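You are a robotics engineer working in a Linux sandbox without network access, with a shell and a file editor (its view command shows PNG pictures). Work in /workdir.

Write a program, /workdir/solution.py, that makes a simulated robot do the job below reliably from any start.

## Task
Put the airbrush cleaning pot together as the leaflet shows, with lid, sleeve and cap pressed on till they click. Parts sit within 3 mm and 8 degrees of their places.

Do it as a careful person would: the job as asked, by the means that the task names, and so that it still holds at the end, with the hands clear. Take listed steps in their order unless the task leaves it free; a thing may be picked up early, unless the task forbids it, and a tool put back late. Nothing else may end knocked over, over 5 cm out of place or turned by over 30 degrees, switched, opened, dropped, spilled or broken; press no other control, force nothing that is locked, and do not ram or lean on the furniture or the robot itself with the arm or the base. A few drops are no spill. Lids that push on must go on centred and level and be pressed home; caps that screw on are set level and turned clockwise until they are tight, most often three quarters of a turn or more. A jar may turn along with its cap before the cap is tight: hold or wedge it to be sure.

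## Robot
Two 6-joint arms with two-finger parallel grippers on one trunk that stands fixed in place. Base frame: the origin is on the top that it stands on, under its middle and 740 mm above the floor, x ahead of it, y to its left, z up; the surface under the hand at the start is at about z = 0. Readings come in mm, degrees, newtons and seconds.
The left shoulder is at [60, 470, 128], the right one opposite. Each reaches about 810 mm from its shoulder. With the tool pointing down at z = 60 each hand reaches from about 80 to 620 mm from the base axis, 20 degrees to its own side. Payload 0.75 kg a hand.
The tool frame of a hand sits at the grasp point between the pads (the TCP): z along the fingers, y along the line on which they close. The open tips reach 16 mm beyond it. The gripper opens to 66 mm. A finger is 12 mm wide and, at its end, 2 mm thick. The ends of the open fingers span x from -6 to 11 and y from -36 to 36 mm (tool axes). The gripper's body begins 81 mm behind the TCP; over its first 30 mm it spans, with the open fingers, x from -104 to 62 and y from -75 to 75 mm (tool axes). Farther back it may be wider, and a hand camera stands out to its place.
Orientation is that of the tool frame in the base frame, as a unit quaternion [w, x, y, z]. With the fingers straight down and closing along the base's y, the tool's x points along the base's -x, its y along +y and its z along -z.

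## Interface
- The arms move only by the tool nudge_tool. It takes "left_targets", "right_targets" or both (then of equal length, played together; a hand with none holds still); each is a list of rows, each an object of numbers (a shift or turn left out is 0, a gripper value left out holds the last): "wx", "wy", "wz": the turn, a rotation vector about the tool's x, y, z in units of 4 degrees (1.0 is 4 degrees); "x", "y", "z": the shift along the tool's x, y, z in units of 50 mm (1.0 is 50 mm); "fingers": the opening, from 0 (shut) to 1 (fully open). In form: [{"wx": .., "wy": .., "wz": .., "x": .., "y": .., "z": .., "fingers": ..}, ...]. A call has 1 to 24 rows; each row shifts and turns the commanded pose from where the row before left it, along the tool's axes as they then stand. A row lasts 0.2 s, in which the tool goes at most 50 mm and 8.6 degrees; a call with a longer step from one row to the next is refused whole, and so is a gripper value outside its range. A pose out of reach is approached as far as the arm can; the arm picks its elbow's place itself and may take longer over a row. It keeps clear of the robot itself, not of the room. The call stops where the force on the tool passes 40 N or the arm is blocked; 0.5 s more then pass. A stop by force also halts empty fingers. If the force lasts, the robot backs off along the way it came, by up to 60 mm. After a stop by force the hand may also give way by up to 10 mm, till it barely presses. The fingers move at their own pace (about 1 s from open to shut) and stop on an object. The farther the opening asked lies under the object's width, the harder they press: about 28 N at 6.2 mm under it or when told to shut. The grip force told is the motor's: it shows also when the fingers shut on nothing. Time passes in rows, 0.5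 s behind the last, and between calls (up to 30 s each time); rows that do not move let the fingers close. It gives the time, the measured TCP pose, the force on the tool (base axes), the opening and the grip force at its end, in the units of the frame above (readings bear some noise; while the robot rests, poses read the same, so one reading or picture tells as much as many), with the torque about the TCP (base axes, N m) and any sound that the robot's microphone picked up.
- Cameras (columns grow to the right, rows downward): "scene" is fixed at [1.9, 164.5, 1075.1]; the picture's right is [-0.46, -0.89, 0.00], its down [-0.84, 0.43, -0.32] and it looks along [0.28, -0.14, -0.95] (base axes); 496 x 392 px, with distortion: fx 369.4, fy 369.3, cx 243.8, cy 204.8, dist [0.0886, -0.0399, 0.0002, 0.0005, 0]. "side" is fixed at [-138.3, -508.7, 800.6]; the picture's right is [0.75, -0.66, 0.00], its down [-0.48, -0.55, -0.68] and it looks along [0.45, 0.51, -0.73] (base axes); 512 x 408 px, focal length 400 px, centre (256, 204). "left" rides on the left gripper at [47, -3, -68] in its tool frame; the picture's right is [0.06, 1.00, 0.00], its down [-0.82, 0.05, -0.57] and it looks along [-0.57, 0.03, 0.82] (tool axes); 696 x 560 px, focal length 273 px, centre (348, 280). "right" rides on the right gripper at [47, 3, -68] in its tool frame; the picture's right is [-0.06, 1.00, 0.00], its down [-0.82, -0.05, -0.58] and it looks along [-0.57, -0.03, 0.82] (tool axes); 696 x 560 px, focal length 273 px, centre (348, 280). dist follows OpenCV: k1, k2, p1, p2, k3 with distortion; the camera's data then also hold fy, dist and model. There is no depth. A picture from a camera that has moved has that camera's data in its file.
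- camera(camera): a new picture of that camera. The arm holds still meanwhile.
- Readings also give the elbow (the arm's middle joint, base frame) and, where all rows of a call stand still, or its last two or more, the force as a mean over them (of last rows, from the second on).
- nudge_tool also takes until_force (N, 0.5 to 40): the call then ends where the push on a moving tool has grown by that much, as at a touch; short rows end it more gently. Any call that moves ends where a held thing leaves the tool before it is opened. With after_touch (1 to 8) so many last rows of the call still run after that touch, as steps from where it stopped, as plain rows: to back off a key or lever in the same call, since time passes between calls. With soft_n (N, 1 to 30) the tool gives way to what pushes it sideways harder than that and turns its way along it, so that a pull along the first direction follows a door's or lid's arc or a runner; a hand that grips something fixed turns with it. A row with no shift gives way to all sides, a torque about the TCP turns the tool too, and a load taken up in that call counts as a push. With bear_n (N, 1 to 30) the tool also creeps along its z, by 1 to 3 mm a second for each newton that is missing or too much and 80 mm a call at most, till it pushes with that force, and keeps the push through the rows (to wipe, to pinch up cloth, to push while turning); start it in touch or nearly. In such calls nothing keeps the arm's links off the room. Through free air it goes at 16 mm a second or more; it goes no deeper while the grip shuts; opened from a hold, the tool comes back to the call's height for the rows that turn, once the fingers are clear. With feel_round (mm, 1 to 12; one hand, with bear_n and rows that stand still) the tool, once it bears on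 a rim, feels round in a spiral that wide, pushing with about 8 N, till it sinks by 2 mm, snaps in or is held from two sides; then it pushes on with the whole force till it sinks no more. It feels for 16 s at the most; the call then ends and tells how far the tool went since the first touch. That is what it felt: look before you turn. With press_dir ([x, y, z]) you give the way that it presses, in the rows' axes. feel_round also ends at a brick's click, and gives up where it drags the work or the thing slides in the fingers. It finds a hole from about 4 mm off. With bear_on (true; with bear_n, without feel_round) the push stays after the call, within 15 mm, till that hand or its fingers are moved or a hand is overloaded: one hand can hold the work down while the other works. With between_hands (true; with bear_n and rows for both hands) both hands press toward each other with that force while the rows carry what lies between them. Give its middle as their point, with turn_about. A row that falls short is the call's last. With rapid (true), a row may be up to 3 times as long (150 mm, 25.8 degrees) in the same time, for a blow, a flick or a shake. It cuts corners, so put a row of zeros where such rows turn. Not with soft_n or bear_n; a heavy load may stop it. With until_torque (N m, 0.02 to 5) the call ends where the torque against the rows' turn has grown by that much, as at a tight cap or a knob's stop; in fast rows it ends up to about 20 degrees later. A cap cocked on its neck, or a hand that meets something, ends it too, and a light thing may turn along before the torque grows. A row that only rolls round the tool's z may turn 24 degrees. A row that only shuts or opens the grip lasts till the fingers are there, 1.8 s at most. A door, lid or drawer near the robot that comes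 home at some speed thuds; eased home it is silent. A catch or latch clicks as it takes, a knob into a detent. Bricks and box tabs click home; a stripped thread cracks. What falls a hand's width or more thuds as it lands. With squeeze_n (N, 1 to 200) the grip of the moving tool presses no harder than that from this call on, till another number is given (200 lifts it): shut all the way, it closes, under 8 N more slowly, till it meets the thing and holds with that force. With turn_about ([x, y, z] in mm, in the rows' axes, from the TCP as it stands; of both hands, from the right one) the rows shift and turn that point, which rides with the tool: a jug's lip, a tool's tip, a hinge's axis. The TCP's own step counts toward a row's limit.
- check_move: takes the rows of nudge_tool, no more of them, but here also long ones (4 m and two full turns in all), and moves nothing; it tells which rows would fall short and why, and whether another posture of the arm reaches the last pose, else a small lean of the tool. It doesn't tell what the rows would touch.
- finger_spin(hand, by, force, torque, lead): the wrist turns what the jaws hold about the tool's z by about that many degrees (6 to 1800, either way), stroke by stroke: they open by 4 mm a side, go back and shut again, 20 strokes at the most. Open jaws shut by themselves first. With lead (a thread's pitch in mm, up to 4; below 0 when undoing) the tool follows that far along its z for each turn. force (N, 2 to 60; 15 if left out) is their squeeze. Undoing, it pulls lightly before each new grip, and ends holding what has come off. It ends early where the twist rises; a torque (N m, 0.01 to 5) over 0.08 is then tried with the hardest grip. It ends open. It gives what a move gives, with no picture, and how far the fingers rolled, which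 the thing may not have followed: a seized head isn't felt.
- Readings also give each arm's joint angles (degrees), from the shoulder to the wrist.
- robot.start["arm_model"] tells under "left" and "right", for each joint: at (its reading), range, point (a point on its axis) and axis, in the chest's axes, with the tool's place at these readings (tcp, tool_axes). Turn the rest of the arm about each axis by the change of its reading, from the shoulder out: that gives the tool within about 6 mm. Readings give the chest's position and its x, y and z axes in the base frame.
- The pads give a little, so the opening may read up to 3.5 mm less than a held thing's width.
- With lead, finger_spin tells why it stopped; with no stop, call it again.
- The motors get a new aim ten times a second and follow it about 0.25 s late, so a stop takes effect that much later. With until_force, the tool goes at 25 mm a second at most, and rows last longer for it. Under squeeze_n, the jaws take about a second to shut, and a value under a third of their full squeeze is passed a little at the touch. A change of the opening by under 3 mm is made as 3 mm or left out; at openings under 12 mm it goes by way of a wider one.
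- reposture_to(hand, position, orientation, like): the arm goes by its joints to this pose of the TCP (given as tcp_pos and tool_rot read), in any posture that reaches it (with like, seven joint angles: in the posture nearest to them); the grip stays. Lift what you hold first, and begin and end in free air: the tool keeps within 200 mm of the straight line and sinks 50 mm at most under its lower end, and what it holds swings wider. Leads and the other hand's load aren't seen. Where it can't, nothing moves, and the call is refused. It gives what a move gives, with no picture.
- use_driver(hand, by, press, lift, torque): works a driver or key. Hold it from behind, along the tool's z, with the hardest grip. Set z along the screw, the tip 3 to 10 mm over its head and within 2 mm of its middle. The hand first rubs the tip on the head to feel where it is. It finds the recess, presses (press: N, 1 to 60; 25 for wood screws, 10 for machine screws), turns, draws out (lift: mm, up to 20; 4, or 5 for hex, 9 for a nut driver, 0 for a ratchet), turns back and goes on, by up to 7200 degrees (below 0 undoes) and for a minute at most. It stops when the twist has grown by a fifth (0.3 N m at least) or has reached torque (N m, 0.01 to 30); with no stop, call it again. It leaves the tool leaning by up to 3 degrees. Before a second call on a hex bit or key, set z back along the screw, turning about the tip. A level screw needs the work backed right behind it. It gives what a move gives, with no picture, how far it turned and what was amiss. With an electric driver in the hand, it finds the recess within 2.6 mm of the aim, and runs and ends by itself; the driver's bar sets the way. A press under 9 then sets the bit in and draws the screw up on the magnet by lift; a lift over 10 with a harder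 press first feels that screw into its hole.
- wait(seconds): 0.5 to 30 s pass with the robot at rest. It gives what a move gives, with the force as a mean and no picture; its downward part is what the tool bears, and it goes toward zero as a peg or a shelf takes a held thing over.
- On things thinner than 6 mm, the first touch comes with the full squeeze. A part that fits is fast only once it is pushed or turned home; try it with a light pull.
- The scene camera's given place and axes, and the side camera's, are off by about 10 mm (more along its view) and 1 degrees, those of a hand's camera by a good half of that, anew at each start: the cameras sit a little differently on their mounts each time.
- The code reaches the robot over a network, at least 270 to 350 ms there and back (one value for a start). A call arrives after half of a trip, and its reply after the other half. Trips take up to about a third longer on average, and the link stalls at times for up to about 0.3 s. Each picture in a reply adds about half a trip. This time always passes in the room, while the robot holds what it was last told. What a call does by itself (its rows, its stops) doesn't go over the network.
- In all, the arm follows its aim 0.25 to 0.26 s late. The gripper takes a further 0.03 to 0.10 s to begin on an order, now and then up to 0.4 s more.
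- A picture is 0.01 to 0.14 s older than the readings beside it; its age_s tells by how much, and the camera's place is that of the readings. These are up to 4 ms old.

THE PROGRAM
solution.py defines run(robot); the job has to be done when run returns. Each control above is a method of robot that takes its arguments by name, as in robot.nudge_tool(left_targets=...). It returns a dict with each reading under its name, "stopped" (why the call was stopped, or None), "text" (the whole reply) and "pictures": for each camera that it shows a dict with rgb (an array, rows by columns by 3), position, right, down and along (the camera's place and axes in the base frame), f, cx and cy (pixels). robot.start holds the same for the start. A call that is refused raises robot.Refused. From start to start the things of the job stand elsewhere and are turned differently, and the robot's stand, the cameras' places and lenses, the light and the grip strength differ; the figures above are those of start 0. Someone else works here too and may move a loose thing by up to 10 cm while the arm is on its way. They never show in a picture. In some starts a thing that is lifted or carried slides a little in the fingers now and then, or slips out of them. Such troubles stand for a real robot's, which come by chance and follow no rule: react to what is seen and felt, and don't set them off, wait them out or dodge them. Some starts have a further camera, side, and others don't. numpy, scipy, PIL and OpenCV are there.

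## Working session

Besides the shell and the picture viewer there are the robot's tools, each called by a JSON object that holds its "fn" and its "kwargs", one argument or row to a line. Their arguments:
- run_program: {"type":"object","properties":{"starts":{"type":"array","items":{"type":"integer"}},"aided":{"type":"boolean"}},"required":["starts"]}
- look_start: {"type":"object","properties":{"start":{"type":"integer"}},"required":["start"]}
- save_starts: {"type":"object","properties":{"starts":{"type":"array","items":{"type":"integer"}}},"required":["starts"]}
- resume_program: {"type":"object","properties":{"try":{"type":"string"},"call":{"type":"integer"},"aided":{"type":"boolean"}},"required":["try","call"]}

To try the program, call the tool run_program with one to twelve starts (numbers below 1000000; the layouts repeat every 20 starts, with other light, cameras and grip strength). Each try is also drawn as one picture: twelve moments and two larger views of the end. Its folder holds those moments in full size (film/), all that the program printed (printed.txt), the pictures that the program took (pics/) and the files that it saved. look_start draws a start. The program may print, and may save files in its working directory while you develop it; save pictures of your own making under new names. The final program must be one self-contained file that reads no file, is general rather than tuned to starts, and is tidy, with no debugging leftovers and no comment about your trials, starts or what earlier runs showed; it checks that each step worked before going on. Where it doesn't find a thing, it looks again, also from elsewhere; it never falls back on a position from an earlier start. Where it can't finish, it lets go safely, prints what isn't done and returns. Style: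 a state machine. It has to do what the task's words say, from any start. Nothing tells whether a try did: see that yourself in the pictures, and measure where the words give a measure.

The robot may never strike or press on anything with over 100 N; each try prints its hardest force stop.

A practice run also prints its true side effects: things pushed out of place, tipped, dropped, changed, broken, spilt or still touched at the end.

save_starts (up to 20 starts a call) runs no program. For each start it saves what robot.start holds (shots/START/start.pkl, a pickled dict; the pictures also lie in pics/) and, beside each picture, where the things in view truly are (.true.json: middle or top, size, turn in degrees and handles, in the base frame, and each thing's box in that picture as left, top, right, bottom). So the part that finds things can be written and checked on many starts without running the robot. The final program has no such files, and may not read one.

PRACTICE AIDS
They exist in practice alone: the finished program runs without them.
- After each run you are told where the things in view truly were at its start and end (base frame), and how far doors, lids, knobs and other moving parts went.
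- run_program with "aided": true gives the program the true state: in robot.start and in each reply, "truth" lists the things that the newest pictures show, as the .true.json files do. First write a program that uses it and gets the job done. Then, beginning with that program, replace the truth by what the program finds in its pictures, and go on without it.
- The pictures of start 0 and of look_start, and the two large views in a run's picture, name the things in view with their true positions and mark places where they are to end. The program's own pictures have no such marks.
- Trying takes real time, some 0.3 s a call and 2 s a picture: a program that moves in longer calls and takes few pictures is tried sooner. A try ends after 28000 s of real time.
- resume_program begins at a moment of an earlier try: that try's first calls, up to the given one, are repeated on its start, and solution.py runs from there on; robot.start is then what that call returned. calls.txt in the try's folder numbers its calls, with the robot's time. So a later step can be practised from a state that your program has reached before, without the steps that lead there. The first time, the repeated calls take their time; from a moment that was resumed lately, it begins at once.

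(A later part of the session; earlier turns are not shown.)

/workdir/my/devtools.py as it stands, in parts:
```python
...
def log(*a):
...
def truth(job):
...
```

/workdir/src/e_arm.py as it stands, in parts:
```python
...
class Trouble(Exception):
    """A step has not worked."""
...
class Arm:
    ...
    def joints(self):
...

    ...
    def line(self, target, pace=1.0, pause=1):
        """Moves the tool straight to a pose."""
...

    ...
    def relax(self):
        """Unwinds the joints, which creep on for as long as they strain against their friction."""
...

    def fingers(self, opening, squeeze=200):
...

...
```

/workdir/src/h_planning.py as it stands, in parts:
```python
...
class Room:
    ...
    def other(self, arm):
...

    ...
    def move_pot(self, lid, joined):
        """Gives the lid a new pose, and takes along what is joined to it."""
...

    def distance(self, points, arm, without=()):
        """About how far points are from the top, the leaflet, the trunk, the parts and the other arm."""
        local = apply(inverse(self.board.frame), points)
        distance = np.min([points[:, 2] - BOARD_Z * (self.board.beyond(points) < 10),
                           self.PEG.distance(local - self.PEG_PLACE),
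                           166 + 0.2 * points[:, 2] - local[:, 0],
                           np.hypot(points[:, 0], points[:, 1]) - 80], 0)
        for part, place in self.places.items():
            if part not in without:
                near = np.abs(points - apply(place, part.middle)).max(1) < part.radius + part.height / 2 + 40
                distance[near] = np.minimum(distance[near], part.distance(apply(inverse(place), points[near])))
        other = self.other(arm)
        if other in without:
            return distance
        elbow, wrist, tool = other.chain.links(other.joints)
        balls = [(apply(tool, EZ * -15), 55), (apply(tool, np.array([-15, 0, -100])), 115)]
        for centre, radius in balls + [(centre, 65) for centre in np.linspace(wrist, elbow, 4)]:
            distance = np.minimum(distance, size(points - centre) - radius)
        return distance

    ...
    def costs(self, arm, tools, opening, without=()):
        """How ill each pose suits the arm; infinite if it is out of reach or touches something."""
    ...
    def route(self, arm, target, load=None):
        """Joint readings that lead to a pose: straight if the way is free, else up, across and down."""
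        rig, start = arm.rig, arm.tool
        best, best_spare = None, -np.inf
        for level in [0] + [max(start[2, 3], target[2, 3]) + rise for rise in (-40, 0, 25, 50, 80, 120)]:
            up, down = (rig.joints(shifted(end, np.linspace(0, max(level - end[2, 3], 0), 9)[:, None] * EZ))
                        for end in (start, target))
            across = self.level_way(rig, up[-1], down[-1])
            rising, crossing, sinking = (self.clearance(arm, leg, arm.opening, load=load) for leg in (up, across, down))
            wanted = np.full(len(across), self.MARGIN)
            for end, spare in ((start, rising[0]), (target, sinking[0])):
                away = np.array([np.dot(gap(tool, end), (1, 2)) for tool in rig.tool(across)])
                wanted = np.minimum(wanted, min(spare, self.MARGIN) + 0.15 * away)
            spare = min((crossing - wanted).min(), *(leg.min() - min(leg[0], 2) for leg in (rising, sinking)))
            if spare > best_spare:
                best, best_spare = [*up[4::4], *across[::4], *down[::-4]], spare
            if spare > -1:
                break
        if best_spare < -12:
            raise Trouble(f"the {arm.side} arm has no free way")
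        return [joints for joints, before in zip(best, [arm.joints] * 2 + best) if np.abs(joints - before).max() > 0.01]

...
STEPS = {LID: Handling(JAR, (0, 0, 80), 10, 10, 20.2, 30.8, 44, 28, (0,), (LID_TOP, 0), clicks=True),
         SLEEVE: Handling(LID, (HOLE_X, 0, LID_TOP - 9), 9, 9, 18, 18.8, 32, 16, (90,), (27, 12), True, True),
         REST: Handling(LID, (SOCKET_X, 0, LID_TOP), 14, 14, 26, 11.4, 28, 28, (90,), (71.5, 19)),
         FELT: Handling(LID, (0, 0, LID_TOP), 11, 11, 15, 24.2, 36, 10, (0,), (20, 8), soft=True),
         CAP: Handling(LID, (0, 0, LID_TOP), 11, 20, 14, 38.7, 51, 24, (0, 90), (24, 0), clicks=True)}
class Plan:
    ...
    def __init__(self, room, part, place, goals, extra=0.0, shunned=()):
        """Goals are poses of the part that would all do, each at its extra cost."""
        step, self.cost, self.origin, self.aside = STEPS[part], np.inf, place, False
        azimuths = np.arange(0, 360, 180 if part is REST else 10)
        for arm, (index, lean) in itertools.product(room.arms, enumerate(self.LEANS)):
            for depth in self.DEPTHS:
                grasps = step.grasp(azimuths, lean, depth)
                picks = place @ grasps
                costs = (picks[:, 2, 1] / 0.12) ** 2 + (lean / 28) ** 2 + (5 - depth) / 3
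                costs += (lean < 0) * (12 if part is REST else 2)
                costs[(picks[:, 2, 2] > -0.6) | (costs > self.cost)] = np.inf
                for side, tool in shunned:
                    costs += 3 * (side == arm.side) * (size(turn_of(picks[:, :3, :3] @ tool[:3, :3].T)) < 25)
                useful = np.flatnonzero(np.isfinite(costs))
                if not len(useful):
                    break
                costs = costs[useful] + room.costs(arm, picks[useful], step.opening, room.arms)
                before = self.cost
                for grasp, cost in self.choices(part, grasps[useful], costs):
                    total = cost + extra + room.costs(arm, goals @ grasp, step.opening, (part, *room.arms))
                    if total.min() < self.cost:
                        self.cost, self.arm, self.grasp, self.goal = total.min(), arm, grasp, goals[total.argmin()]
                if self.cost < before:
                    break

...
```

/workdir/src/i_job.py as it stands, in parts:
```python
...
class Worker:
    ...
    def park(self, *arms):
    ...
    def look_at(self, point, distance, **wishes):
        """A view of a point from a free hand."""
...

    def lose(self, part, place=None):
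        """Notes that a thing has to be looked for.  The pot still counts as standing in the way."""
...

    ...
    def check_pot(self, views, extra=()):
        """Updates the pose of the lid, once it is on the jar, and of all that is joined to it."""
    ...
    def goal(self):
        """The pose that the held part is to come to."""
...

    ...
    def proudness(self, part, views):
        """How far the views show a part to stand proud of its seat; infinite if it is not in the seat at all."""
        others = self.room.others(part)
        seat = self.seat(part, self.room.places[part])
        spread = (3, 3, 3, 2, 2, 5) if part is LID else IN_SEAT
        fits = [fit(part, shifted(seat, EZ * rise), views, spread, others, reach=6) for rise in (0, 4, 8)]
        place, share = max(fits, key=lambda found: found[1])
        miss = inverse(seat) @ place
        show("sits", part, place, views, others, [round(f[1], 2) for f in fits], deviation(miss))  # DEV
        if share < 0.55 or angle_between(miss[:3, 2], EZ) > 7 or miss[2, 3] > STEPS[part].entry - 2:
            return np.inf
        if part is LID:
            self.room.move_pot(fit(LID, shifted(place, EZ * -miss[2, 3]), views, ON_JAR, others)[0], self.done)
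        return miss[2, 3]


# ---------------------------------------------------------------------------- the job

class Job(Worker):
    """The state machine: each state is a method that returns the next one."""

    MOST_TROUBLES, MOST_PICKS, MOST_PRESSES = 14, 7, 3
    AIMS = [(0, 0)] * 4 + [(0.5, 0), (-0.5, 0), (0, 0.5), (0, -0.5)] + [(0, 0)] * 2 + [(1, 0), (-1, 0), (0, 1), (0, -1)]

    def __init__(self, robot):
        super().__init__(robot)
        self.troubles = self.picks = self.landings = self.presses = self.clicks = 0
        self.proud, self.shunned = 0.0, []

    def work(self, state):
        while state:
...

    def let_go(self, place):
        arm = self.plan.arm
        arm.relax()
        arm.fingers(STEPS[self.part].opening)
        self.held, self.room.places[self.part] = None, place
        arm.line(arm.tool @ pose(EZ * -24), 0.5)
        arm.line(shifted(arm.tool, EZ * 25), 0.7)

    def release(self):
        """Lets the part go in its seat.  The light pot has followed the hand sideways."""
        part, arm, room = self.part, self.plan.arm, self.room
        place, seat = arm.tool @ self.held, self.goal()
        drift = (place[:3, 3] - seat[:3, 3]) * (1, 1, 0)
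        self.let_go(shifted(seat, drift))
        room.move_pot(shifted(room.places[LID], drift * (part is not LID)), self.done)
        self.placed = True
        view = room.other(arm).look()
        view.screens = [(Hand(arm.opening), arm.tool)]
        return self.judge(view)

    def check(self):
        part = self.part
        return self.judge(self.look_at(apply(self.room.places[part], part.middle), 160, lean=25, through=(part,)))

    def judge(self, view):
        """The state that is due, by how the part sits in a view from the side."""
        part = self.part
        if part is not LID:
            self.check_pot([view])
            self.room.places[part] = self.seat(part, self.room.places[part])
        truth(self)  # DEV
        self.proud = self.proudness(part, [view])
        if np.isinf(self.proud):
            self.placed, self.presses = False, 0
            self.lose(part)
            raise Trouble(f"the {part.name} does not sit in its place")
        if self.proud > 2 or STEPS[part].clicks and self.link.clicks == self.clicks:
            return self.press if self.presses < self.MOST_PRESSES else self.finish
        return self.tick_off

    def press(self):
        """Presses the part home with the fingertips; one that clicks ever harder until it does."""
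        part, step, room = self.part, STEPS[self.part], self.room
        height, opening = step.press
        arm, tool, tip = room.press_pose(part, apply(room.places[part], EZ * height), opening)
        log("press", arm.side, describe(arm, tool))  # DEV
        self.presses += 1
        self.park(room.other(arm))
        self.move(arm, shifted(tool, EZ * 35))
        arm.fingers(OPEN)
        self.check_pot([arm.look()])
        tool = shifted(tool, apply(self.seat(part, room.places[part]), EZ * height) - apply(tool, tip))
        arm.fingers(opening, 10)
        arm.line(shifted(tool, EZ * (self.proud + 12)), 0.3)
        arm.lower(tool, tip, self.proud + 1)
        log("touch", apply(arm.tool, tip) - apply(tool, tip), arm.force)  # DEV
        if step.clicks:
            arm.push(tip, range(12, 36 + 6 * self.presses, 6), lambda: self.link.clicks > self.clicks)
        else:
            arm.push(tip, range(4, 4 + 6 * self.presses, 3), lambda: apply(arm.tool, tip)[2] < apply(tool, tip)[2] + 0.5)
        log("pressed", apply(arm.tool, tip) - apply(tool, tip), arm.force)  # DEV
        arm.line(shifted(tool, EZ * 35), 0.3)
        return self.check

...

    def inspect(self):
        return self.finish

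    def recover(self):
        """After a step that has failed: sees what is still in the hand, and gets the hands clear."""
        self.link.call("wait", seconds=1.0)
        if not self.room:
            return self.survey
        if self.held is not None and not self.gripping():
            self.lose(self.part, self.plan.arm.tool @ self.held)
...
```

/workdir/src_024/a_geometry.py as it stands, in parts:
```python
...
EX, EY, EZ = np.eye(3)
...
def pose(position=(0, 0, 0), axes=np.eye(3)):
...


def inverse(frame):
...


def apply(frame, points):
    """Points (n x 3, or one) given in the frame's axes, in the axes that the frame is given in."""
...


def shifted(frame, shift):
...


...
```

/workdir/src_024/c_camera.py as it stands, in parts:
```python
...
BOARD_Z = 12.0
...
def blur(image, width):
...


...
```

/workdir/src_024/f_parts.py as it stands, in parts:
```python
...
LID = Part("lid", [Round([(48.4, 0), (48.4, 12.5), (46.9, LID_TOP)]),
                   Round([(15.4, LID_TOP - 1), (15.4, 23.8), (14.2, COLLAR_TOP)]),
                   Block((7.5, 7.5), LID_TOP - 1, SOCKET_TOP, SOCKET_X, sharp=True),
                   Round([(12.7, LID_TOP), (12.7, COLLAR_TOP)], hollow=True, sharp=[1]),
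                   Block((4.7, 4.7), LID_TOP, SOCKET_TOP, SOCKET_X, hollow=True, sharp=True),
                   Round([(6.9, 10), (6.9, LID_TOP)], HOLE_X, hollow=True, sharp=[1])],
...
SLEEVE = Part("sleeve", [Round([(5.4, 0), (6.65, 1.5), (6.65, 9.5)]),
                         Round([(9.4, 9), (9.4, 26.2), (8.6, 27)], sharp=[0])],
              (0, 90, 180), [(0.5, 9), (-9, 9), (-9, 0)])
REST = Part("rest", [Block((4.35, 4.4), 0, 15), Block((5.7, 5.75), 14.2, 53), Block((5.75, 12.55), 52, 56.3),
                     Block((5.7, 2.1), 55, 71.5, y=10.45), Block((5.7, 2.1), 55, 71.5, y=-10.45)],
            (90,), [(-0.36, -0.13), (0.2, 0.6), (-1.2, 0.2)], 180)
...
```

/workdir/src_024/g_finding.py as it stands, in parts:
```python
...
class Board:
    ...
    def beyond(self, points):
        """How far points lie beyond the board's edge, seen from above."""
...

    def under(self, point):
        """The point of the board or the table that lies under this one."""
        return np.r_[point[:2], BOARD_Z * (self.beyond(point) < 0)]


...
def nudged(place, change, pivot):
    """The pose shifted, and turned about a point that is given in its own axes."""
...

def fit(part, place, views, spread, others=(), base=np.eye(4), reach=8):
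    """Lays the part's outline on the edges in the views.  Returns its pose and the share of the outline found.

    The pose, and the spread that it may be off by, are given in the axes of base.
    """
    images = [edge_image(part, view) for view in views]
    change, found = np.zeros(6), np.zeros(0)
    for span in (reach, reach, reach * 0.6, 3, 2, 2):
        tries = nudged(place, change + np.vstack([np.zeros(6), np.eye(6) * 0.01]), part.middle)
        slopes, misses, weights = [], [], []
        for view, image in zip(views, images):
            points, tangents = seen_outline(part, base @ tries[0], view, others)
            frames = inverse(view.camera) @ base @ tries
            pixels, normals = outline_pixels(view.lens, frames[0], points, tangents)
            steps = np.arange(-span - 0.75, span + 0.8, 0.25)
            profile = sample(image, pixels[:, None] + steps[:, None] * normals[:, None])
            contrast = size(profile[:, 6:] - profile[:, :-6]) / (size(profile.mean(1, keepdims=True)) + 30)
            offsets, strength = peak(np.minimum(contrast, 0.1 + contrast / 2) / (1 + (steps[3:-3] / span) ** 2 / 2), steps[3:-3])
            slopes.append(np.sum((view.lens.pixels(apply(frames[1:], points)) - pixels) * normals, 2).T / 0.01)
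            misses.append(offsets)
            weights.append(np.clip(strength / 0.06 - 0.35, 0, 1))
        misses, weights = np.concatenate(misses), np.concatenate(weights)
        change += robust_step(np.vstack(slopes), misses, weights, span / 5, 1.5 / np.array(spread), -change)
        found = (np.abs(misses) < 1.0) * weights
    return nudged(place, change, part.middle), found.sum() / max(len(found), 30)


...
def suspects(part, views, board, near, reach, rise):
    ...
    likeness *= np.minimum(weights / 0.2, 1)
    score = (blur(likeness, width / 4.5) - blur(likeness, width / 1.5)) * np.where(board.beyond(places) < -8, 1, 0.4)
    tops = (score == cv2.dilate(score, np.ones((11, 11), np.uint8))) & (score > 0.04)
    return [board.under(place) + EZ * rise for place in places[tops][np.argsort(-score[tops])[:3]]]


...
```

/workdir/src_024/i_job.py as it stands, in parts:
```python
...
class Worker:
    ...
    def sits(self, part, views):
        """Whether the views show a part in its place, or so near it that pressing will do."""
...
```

View /workdir/pics/g1.png

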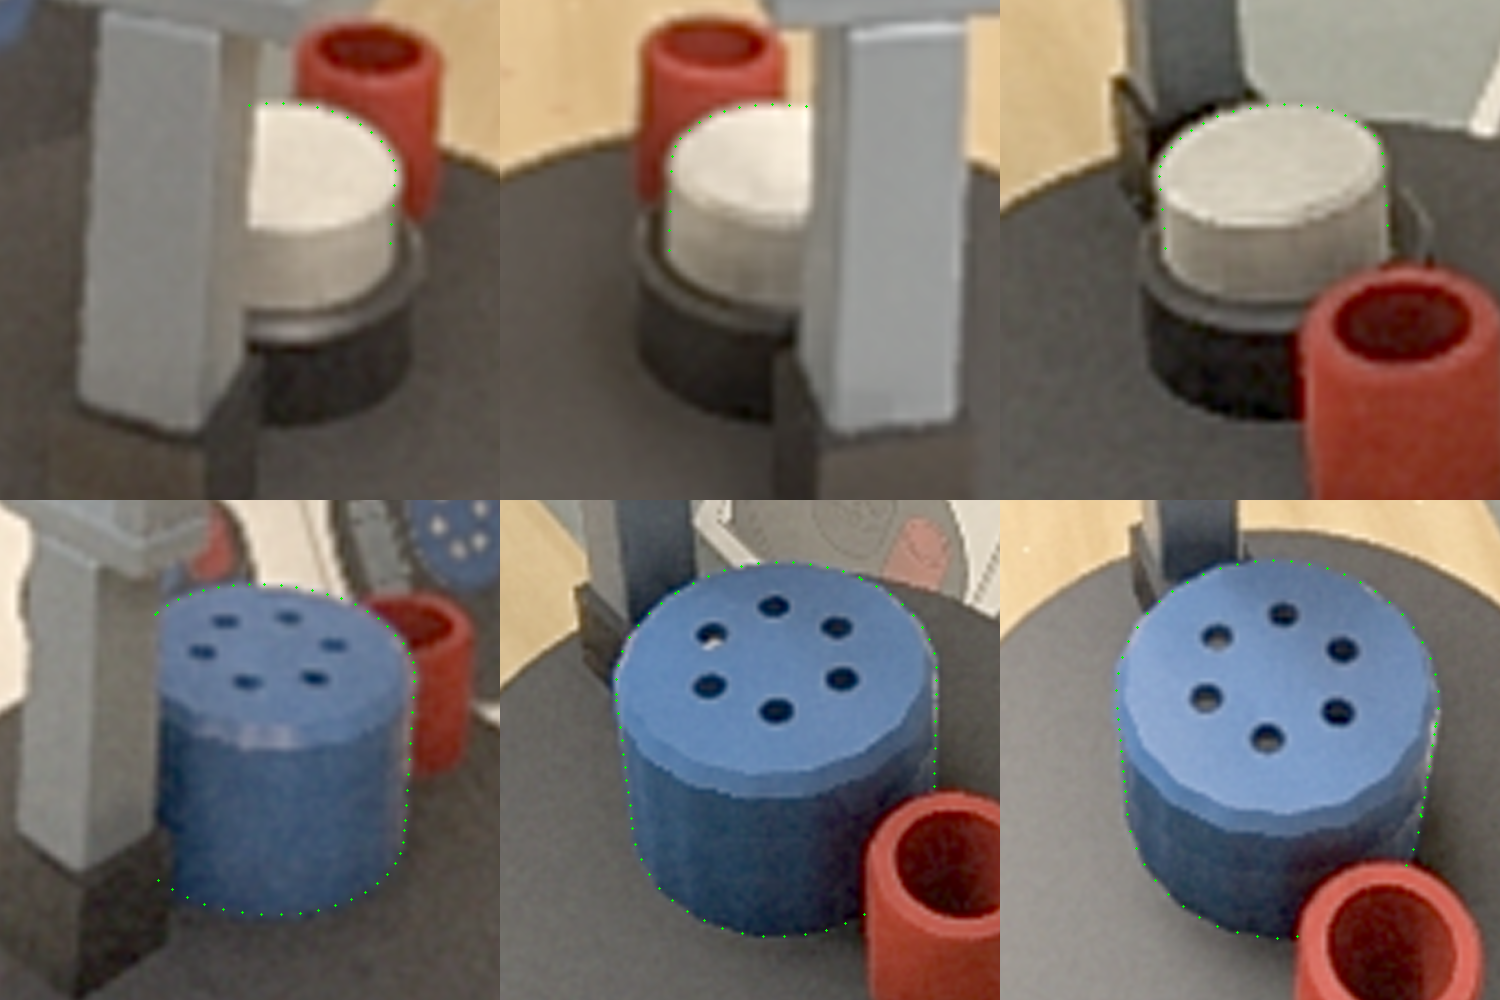

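```bash
cd /workdir && cat > my/ed.py <<'E'
H='src/h_planning.py'; J='src/i_job.py'; A='src/e_arm.py'; G='src/g_finding.py'; F='src/f_parts.py'; C='src/c_camera.py'; D='src/d_calibration.py'
def sub(f,a,b):
    s=open(f).read(); assert s.count(a)==1,(f,s.count(a),a); open(f,'w').write(s.replace(a,b))
def span(f,a,b,new):
    s=open(f).read(); assert s.count(a)==1,(f,a); i=s.index(a); j=s.index(b,i+1) if b else len(s); open(f,'w').write(s[:i]+new+s[j:])
E
python - <<'E'
exec(open('my/ed.py').read())
sub(H,"11, 11, 15, 24.2, 36, 10","11, 11, 18, 24.2, 34, 10")
sub(H,'''                    total = cost + extra + room.costs(arm, goals @ grasp, step.opening, (part, *room.arms))
''','''                    total = cost + extra + np.max([room.costs(arm, goals @ grasp, opening, (part, *room.arms))
                                                   for opening in (step.width + 1, step.opening)], 0)
''')
sub(H,'''        for level in [0] + [max(start[2, 3], target[2, 3]) + rise for rise in (-40, 0, 25, 50, 80, 120)]:
            up, down = (rig.joints(shifted(end, np.linspace(0, max(level - end[2, 3], 0), 9)[:, None] * EZ))
                        for end in (start, target))
''','''        for aside, rise in itertools.product((0, 50 * arm.way), (-np.inf, -40, 0, 25, 50, 80, 120)):
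            level = max(start[2, 3], target[2, 3]) + rise
            up, down = (rig.joints(shifted(end, np.linspace(0, (0, aside, max(level - end[2, 3], 0)), 9)))
                        for end in (start, target))
''')
sub(G,'''    score = (blur(likeness, width / 4.5) - blur(likeness, width / 1.5)) * np.where(board.beyond(places) < -8, 1, 0.4)
''','''    score = (blur(likeness, width / 4.5) - blur(likeness, width / 1.5)) * np.where(board.beyond(places) < -8, 1, 0.4)
    score *= board.before_leaflet(places) > 0
''')
sub(G,'''    def under(self, point):
''','''    def before_leaflet(self, points):
        """About how far points lie in front of the leaflet, which leans back behind the board."""
        return 166 + 0.2 * points[..., 2] - (points - self.middle) @ self.frame[:3, 0]

    def under(self, point):
''')
sub(H,'''        local = apply(inverse(self.board.frame), points)
        distance = np.min([points[:, 2] - BOARD_Z * (self.board.beyond(points) < 10),
                           self.PEG.distance(local - self.PEG_PLACE),
                           166 + 0.2 * points[:, 2] - local[:, 0],
''','''        distance = np.min([points[:, 2] - BOARD_Z * (self.board.beyond(points) < 10),
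                           self.PEG.distance(apply(inverse(self.board.frame), points) - self.PEG_PLACE),
                           self.board.before_leaflet(points),
''')
span(J,'    def let_go(','    def press(','''    def let_go(self, place):
        """Opens the fingers and draws them away.  If something keeps them from opening, they rise a little first."""
        step, arm = STEPS[self.part], self.plan.arm
        for _ in range(4):
            gripped = arm.opening
            arm.relax()
            arm.fingers(step.opening)
            if arm.opening > step.width + 2:
                break
            log("JAM", arm.opening)  # DEV
            arm.fingers(gripped, 5)
            arm.line(shifted(arm.tool, EZ * 3), 0.2)
        else:
            raise Trouble(f"the fingers do not come off the {self.part.name}")
        self.held, self.room.places[self.part] = None, place
        arm.line(arm.tool @ pose(EZ * -24), 0.5)
        arm.line(shifted(arm.tool, EZ * 25), 0.7)

    def release(self):
        """Lets the part go in its seat.  The light pot has followed the hand sideways."""
        part, arm, room = self.part, self.plan.arm, self.room
        place, seat = arm.tool @ self.held, self.goal()
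        drift = (place[:3, 3] - seat[:3, 3]) * (1, 1, 0)
        self.let_go(shifted(seat, drift))
        room.move_pot(shifted(room.places[LID], drift * (part is not LID)), self.done)
        self.placed = True
        self.park(room.other(arm))
        return self.check

    def check(self):
        """Sees how the part sits.  It has to be pressed if it stands proud, or has not clicked."""
        part = self.part
        self.proud = self.examine(part)
        truth(self)  # DEV
        if np.isinf(self.proud):
            self.placed, self.presses = False, 0
            self.lose(part)
            raise Trouble(f"the {part.name} does not sit in its place")
        if self.proud > 2 or STEPS[part].clicks and self.link.clicks == self.clicks:
            return self.press if self.presses < self.MOST_PRESSES else self.finish
        return self.tick_off

''')
sub(J,'''        return miss[2, 3]

''','''        return miss[2, 3]

    def examine(self, part):
        """Looks at a part in its seat, from up to three sides if need be, and tells how proud it stands."""
        places, views = self.room.places, []
        for _ in range(3):
            top = apply(places[part], EZ * part.height * 0.8)
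            views.append(self.look_at(top, 150, lean=25, unlike=views, through=(part,)))
            if part is not LID:
                self.check_pot(views[-1:])
                places[part] = self.seat(part, places[part])
            proud = self.proudness(part, views[-1:])
            if np.isfinite(proud):
                break
        return proud

''')
sub(J,'''    def inspect(self):
        return self.finish
''','''    def inspect(self):
        """Sees that the parts which the hands have worked beside still sit in their places."""
        for part in (SLEEVE, REST):
            if self.examine(part) > 2.5:
                self.done.remove(part)
                self.part, self.placed, self.clicks = part, True, self.link.clicks
                return self.check
        return self.finish
''')
sub(F if False else G,"    return nudged(place, change, part.middle), found.sum() / max(len(found), 30)","    return nudged(place, change, part.middle), found.sum() / max(len(found), 24)")
E
python my/build.py
```

```text
(no output)
```

{"fn": "run_program", "kwargs": {
  "starts": [1,4,5,6,7,8,9,10,11,12,13,14],
  "aided": true
}}

```text
start 1: the program ran to its end; ended at 818 s after 500 calls; force stops 0; side effects: none; picture: runs/027_start1/film.png
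truly, at the start (base frame, mm): glass jar middle [296.0, 39.0, 57.0], turned 96.0 degrees; forked rest middle [314.0, 278.0, 18.0], turned -163.0 degrees; felt filter middle [295.0, -64.0, 22.0], turned -163.0 degrees; pot lid middle [330.0, 167.0, 26.0], turned -90.0 degrees; rubber inlet sleeve middle [284.0, -222.0, 21.0], turned -74.0 degrees; filter cap middle [426.0, 76.0, 24.0], turned -41.0 degrees; work board middle [361.0, 18.0, 12.0], turned -90.0 degrees; cleaning pot leaflet middle [631.0, -25.0, 133.0], turned -92.0 degrees
truly, at the end (base frame, mm): glass jar middle [296.0, 41.0, 57.0], turned 97.0 degrees; forked rest middle [296.0, 73.0, 142.0], turned -90.0 degrees; felt filter middle [296.0, 40.0, 116.0], turned -154.0 degrees; pot lid middle [296.0, 41.0, 106.0], turned -90.0 degrees; rubber inlet sleeve middle [296.0, 9.0, 111.0], turned -138.0 degrees; filter cap middle [296.0, 41.0, 118.0], turned -67.0 degrees; display stand box middle [422.0, 674.0, 8.0], turned -92.0 degrees
the lid is in its place
the sleeve is in its place
the rest is in its place
the felt is in its place
check: the pot is not where it was
the cap is in its place
the pot is put together

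start 4: the program ran to its end; ended at 305 s after 122 calls; force stops 0; side effects: none; picture: runs/027_start4/film.png
truly, at the start (base frame, mm): glass jar middle [250.0, -8.0, 57.0], turned -129.0 degrees; forked rest middle [200.0, 289.0, 18.0], turned -164.0 degrees; felt filter middle [303.0, -166.0, 22.0], turned 126.0 degrees; pot lid middle [214.0, 155.0, 26.0], turned 15.0 degrees; rubber inlet sleeve middle [175.0, -136.0, 21.0], turned 155.0 degrees; filter cap middle [348.0, -108.0, 24.0], turned 179.0 degrees; work board middle [251.0, 29.0, 12.0], turned -89.0 degrees; cleaning pot leaflet middle [529.0, -22.0, 133.0], turned -90.0 degrees
truly, at the end (base frame, mm): glass jar middle [251.0, -7.0, 57.0], turned -129.0 degrees; forked rest middle [200.0, 289.0, 18.0], turned -164.0 degrees; felt filter middle [303.0, -166.0, 22.0], turned 126.0 degrees; pot lid middle [251.0, -7.0, 106.0], turned -91.0 degrees; rubber inlet sleeve middle [175.0, -136.0, 21.0], turned 155.0 degrees; filter cap middle [348.0, -108.0, 24.0], turned 179.0 degrees; display stand box middle [322.0, 674.0, 8.0], turned -92.0 degrees
the lid is in its place
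approach: no grasp takes the sleeve to its place
approach: no grasp takes the sleeve to its place
approach: no grasp takes the sleeve to its place
approach: no grasp takes the sleeve to its place
approach: no grasp takes the sleeve to its place
approach: no grasp takes the sleeve to its place
approach: no grasp takes the sleeve to its place
approach: no grasp takes the sleeve to its place
approach: no grasp takes the sleeve to its place
approach: no grasp takes the sleeve to its place
approach: no grasp takes the sleeve to its place
approach: no grasp takes the sleeve to its place
approach: no grasp takes the sleeve to its place
approach: no grasp takes the sleeve to its place
not done: sleeve, rest, felt, cap

start 5: the program ran to its end; ended at 699 s after 446 calls; force stops 0; side effects: none; picture: runs/027_start5/film.png
truly, at the start (base frame, mm): glass jar middle [356.0, -186.0, 57.0], turned 126.0 degrees; forked rest middle [208.0, 249.0, 18.0], turned -167.0 degrees; felt filter middle [334.0, -91.0, 22.0], turned -41.0 degrees; pot lid middle [189.0, 107.0, 26.0], turned -86.0 degrees; rubber inlet sleeve middle [183.0, -142.0, 26.0], turned -90.0 degrees; filter cap middle [320.0, 22.0, 24.0], turned -59.0 degrees; display stand box middle [322.0, 674.0, 8.0], turned -92.0 degrees
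truly, at the end (base frame, mm): glass jar middle [358.0, -188.0, 57.0], turned 125.0 degrees; forked rest middle [359.0, -156.0, 142.0], turned -89.0 degrees; felt filter middle [359.0, -188.0, 116.0], turned -17.0 degrees; pot lid middle [358.0, -188.0, 106.0], turned -90.0 degrees; rubber inlet sleeve middle [358.0, -219.0, 111.0], turned -101.0 degrees; filter cap middle [358.0, -188.0, 118.0], turned -40.0 degrees; display stand box middle [322.0, 674.0, 8.0], turned -92.0 degrees
the lid is in its place
the sleeve is in its place
the rest is in its place
the felt is in its place
the cap is in its place
the pot is put together

start 6: the program ran to its end; ended at 984 s after 720 calls; force stops 0; side effects: none; picture: runs/027_start6/film.png
truly, at the start (base frame, mm): glass jar middle [298.0, -22.0, 57.0], turned -155.0 degrees; forked rest middle [271.0, 270.0, 18.0], turned -161.0 degrees; felt filter middle [451.0, -158.0, 22.0], turned -161.0 degrees; pot lid middle [323.0, 140.0, 26.0], turned 31.0 degrees; rubber inlet sleeve middle [286.0, -305.0, 21.0], turned -164.0 degrees; filter cap middle [292.0, -146.0, 24.0], turned 55.0 degrees; work board middle [330.0, 12.0, 12.0], turned -87.0 degrees; cleaning pot leaflet middle [627.0, 28.0, 133.0], turned -89.0 degrees
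truly, at the end (base frame, mm): glass jar middle [365.0, -99.0, 57.0], turned -159.0 degrees; forked rest middle [365.0, -68.0, 142.0], turned -89.0 degrees; felt filter middle [365.0, -99.0, 116.0], turned 134.0 degrees; pot lid middle [365.0, -99.0, 106.0], turned -89.0 degrees; rubber inlet sleeve middle [366.0, -131.0, 111.0], turned -150.0 degrees; filter cap middle [365.0, -99.0, 118.0], turned 126.0 degrees
the lid is in its place
the sleeve is in its place
the rest is in its place
the felt is in its place
the cap is in its place
the pot is put together

start 7: the program ran to its end; ended at 697 s after 451 calls; force stops 0; side effects: none; picture: runs/027_start7/film.png
truly, at the start (base frame, mm): glass jar middle [191.0, -48.0, 57.0], turned 97.0 degrees; forked rest middle [177.0, 288.0, 18.0], turned -162.0 degrees; felt filter middle [344.0, -75.0, 22.0], turned 126.0 degrees; pot lid middle [291.0, 184.0, 26.0], turned -39.0 degrees; rubber inlet sleeve middle [183.0, -206.0, 21.0], turned -111.0 degrees; filter cap middle [326.0, 14.0, 24.0], turned 18.0 degrees; display stand box middle [322.0, 674.0, 8.0], turned -92.0 degrees
truly, at the end (base frame, mm): glass jar middle [190.0, -48.0, 57.0], turned 99.0 degrees; forked rest middle [186.0, -16.0, 142.0], turned -85.0 degrees; felt filter middle [190.0, -47.0, 116.0], turned 140.0 degrees; pot lid middle [190.0, -48.0, 106.0], turned -83.0 degrees; rubber inlet sleeve middle [194.0, -79.0, 111.0], turned -136.0 degrees; filter cap middle [190.0, -48.0, 118.0], turned 45.0 degrees; display stand box middle [322.0, 674.0, 8.0], turned -92.0 degrees
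the lid is in its place
the sleeve is in its place
the rest is in its place
the felt is in its place
the cap is in its place
the pot is put together

start 8: the program ran to its end; ended at 652 s after 433 calls; force stops 0; side effects: none; picture: runs/027_start8/film.png
truly, at the start (base frame, mm): glass jar middle [326.0, 0.0, 57.0], turned -137.0 degrees; forked rest middle [310.0, 300.0, 18.0], turned -167.0 degrees; felt filter middle [359.0, -158.0, 22.0], turned -179.0 degrees; pot lid middle [409.0, 170.0, 26.0], turned -112.0 degrees; rubber inlet sleeve middle [305.0, -250.0, 21.0], turned 21.0 degrees; filter cap middle [305.0, -163.0, 24.0], turned -58.0 degrees; display stand box middle [422.0, 674.0, 8.0], turned -92.0 degrees; cleaning pot leaflet middle [615.0, -62.0, 133.0], turned -90.0 degrees
truly, at the end (base frame, mm): glass jar middle [326.0, 4.0, 57.0], turned -133.0 degrees; forked rest middle [326.0, 36.0, 142.0], turned -91.0 degrees; felt filter middle [325.0, 4.0, 116.0], turned 180.0 degrees; pot lid middle [326.0, 4.0, 106.0], turned -90.0 degrees; rubber inlet sleeve middle [325.0, -28.0, 111.0], turned -142.0 degrees; filter cap middle [326.0, 4.0, 118.0], turned -28.0 degrees; display stand box middle [422.0, 674.0, 8.0], turned -92.0 degrees
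the lid is in its place
the sleeve is in its place
the rest is in its place
the felt is in its place
the cap is in its place
the pot is put together

start 9: the program ran to its end; ended at 753 s after 489 calls; force stops 0; side effects: none; picture: runs/027_start9/film.png
truly, at the start (base frame, mm): glass jar middle [294.0, -72.0, 57.0], turned 5.0 degrees; forked rest middle [211.0, 247.0, 18.0], turned -167.0 degrees; felt filter middle [208.0, 43.0, 22.0], turned -48.0 degrees; pot lid middle [273.0, 142.0, 26.0], turned 129.0 degrees; rubber inlet sleeve middle [327.0, -237.0, 21.0], turned -29.0 degrees; filter cap middle [198.0, -182.0, 24.0], turned 40.0 degrees; work board middle [251.0, -14.0, 12.0], turned -91.0 degrees; cleaning pot leaflet middle [523.0, 56.0, 133.0], turned -92.0 degrees
truly, at the end (base frame, mm): glass jar middle [294.0, 19.0, 57.0], turned 4.0 degrees; forked rest middle [294.0, 51.0, 142.0], turned -89.0 degrees; felt filter middle [295.0, 19.0, 116.0], turned -105.0 degrees; pot lid middle [294.0, 19.0, 106.0], turned -89.0 degrees; rubber inlet sleeve middle [295.0, -13.0, 111.0], turned -175.0 degrees; filter cap middle [294.0, 19.0, 118.0], turned 60.0 degrees; display stand box middle [322.0, 674.0, 8.0], turned -92.0 degrees
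the lid is in its place
the sleeve is in its place
the rest is in its place
the felt is in its place
the cap is in its place
the pot is put together

start 10: the program ran to its end; ended at 948 s after 693 calls; force stops 0; side effects: none; picture: runs/027_start10/film.png
truly, at the start (base frame, mm): glass jar middle [361.0, -18.0, 57.0], turned 101.0 degrees; forked rest middle [302.0, 271.0, 18.0], turned -164.0 degrees; felt filter middle [402.0, 72.0, 22.0], turned -23.0 degrees; pot lid middle [318.0, 160.0, 26.0], turned -89.0 degrees; rubber inlet sleeve middle [282.0, -120.0, 26.0], turned -89.0 degrees; filter cap middle [371.0, -126.0, 24.0], turned 159.0 degrees; work board middle [351.0, 11.0, 12.0], turned -89.0 degrees; cleaning pot leaflet middle [633.0, -12.0, 133.0], turned -90.0 degrees
truly, at the end (base frame, mm): glass jar middle [360.0, -14.0, 57.0], turned 96.0 degrees; forked rest middle [362.0, 18.0, 142.0], turned -94.0 degrees; felt filter middle [361.0, -14.0, 116.0], turned -73.0 degrees; pot lid middle [360.0, -14.0, 106.0], turned -93.0 degrees; rubber inlet sleeve middle [359.0, -45.0, 111.0], turned -91.0 degrees; filter cap middle [360.0, -14.0, 118.0], turned 170.0 degrees; display stand box middle [422.0, 674.0, 8.0], turned -92.0 degrees
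the lid is in its place
the sleeve is in its place
the rest is in its place
the felt is in its place
the cap is in its place
the pot is put together

start 11: the program ran to its end; ended at 338 s after 163 calls; force stops 0; side effects: none; picture: runs/027_start11/film.png
truly, at the start (base frame, mm): glass jar middle [211.0, 4.0, 57.0], turned -23.0 degrees; forked rest middle [220.0, 294.0, 18.0], turned -164.0 degrees; felt filter middle [369.0, -68.0, 22.0], turned -13.0 degrees; pot lid middle [255.0, 181.0, 26.0], turned -105.0 degrees; rubber inlet sleeve middle [265.0, -234.0, 21.0], turned -168.0 degrees; filter cap middle [205.0, -147.0, 24.0], turned 38.0 degrees; cleaning pot leaflet middle [528.0, -12.0, 133.0], turned -90.0 degrees; work board middle [264.0, 34.0, 12.0], turned -90.0 degrees
truly, at the end (base frame, mm): glass jar middle [211.0, 4.0, 57.0], turned -23.0 degrees; forked rest middle [220.0, 294.0, 18.0], turned -164.0 degrees; felt filter middle [369.0, -68.0, 22.0], turned -13.0 degrees; pot lid middle [256.0, 181.0, 26.0], turned -104.0 degrees; rubber inlet sleeve middle [265.0, -234.0, 21.0], turned -168.0 degrees; filter cap middle [205.0, -147.0, 24.0], turned 38.0 degrees
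aim: the right arm was stopped: stopped in row 17 (right hand): the arm was blocked; the commanded pose is now the measured one
aim: the right arm was stopped: stopped in row 17 (right hand): the arm was blocked (upper arm on something outside); the commanded pose is now the measured one
aim: the right arm was stopped: stopped in row 18 (right hand): the arm was blocked; the commanded pose is now the measured one
aim: the right arm was stopped: stopped in row 16 (right hand): the arm was blocked (upper arm on something outside); the commanded pose is now the measured one
aim: the right arm was stopped: stopped in row 16 (right hand): the arm was blocked (upper arm on something outside); the commanded pose is now the measured one
aim: the right arm was stopped: stopped in row 16 (right hand): the arm was blocked (upper arm on something outside); the commanded pose is now the measured one
aim: the right arm was stopped: stopped in row 15 (right hand): the arm was blocked (upper arm on something outside); the commanded pose is now the measured one
aim: the right arm was stopped: stopped in row 15 (right hand): the arm was blocked (upper arm on something outside); the commanded pose is now the measured one
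aim: the right arm was stopped: stopped in row 15 (right hand): the arm was blocked (upper arm on something outside); the commanded pose is now the measured one
aim: the right arm was stopped: stopped in row 15 (right hand): the arm was blocked (upper arm on something outside); the commanded pose is now the measured one
aim: the right arm was stopped: stopped in row 15 (right hand): the arm was blocked (upper arm on something outside); the commanded pose is now the measured one
aim: the right arm was stopped: stopped in row 15 (right hand): the arm was blocked (upper arm on something outside); the commanded pose is now the measured one
aim: the right arm was stopped: stopped in row 15 (right hand): the arm was blocked (upper arm on something outside); the commanded pose is now the measured one
aim: the right arm was stopped: stopped in row 15 (right hand): the arm was blocked (upper arm on something outside); the commanded pose is now the measured one
not done: lid, sleeve, rest, felt, cap

start 12: the program ran to its end; ended at 773 s after 500 calls; force stops 0; side effects: none; picture: runs/027_start12/film.png
truly, at the start (base frame, mm): glass jar middle [278.0, -67.0, 57.0], turned 165.0 degrees; forked rest middle [211.0, 256.0, 18.0], turned -164.0 degrees; felt filter middle [281.0, -223.0, 22.0], turned 34.0 degrees; pot lid middle [288.0, 115.0, 26.0], turned 90.0 degrees; rubber inlet sleeve middle [178.0, 125.0, 21.0], turned 100.0 degrees; filter cap middle [369.0, -92.0, 24.0], turned -72.0 degrees; work board middle [261.0, -4.0, 12.0], turned -89.0 degrees; cleaning pot leaflet middle [532.0, -36.0, 133.0], turned -90.0 degrees
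truly, at the end (base frame, mm): glass jar middle [276.0, -62.0, 57.0], turned 168.0 degrees; forked rest middle [273.0, -30.0, 142.0], turned -83.0 degrees; felt filter middle [276.0, -62.0, 116.0], turned 81.0 degrees; pot lid middle [276.0, -62.0, 106.0], turned -84.0 degrees; rubber inlet sleeve middle [279.0, -94.0, 111.0], turned 12.0 degrees; filter cap middle [276.0, -62.0, 118.0], turned -138.0 degrees
the lid is in its place
the sleeve is in its place
the rest is in its place
the felt is in its place
the cap is in its place
the pot is put together

start 13: the program ran to its end; ended at 630 s after 409 calls; force stops 0; side effects: none; picture: runs/027_start13/film.png
truly, at the start (base frame, mm): glass jar middle [218.0, -96.0, 57.0], turned 143.0 degrees; forked rest middle [205.0, 224.0, 18.0], turned -163.0 degrees; felt filter middle [312.0, -185.0, 22.0], turned 48.0 degrees; pot lid middle [185.0, 84.0, 26.0], turned -156.0 degrees; rubber inlet sleeve middle [339.0, -268.0, 21.0], turned -142.0 degrees; filter cap middle [340.0, -66.0, 24.0], turned 81.0 degrees; display stand box middle [322.0, 674.0, 8.0], turned -92.0 degrees
truly, at the end (base frame, mm): glass jar middle [217.0, -95.0, 57.0], turned 143.0 degrees; forked rest middle [217.0, -63.0, 142.0], turned -90.0 degrees; felt filter middle [218.0, -96.0, 116.0], turned 117.0 degrees; pot lid middle [217.0, -95.0, 106.0], turned -90.0 degrees; rubber inlet sleeve middle [217.0, -127.0, 111.0], turned -168.0 degrees; filter cap middle [217.0, -95.0, 118.0], turned 121.0 degrees
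the lid is in its place
the sleeve is in its place
the rest is in its place
the felt is in its place
the cap is in its place
the pot is put together

start 14: the program ran to its end; ended at 683 s after 434 calls; force stops 0; side effects: none; picture: runs/027_start14/film.png
truly, at the start (base frame, mm): glass jar middle [317.0, -104.0, 57.0], turned 39.0 degrees; forked rest middle [253.0, 216.0, 18.0], turned -165.0 degrees; felt filter middle [328.0, 16.0, 22.0], turned 32.0 degrees; pot lid middle [268.0, 105.0, 26.0], turned -90.0 degrees; rubber inlet sleeve middle [221.0, -115.0, 21.0], turned -29.0 degrees; filter cap middle [391.0, -218.0, 24.0], turned -91.0 degrees; work board middle [298.0, -45.0, 12.0], turned -90.0 degrees; cleaning pot leaflet middle [563.0, 60.0, 133.0], turned -89.0 degrees
truly, at the end (base frame, mm): glass jar middle [342.0, -43.0, 57.0], turned 34.0 degrees; forked rest middle [344.0, -11.0, 142.0], turned -93.0 degrees; felt filter middle [343.0, -43.0, 116.0], turned 27.0 degrees; pot lid middle [342.0, -43.0, 106.0], turned -93.0 degrees; rubber inlet sleeve middle [341.0, -75.0, 111.0], turned -177.0 degrees; filter cap middle [342.0, -43.0, 118.0], turned -60.0 degrees; work board middle [299.0, -45.0, 12.0], turned -90.0 degrees
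the lid is in its place
the sleeve is in its place
the rest is in its place
the felt is in its place
the cap is in its place
the pot is put together
```

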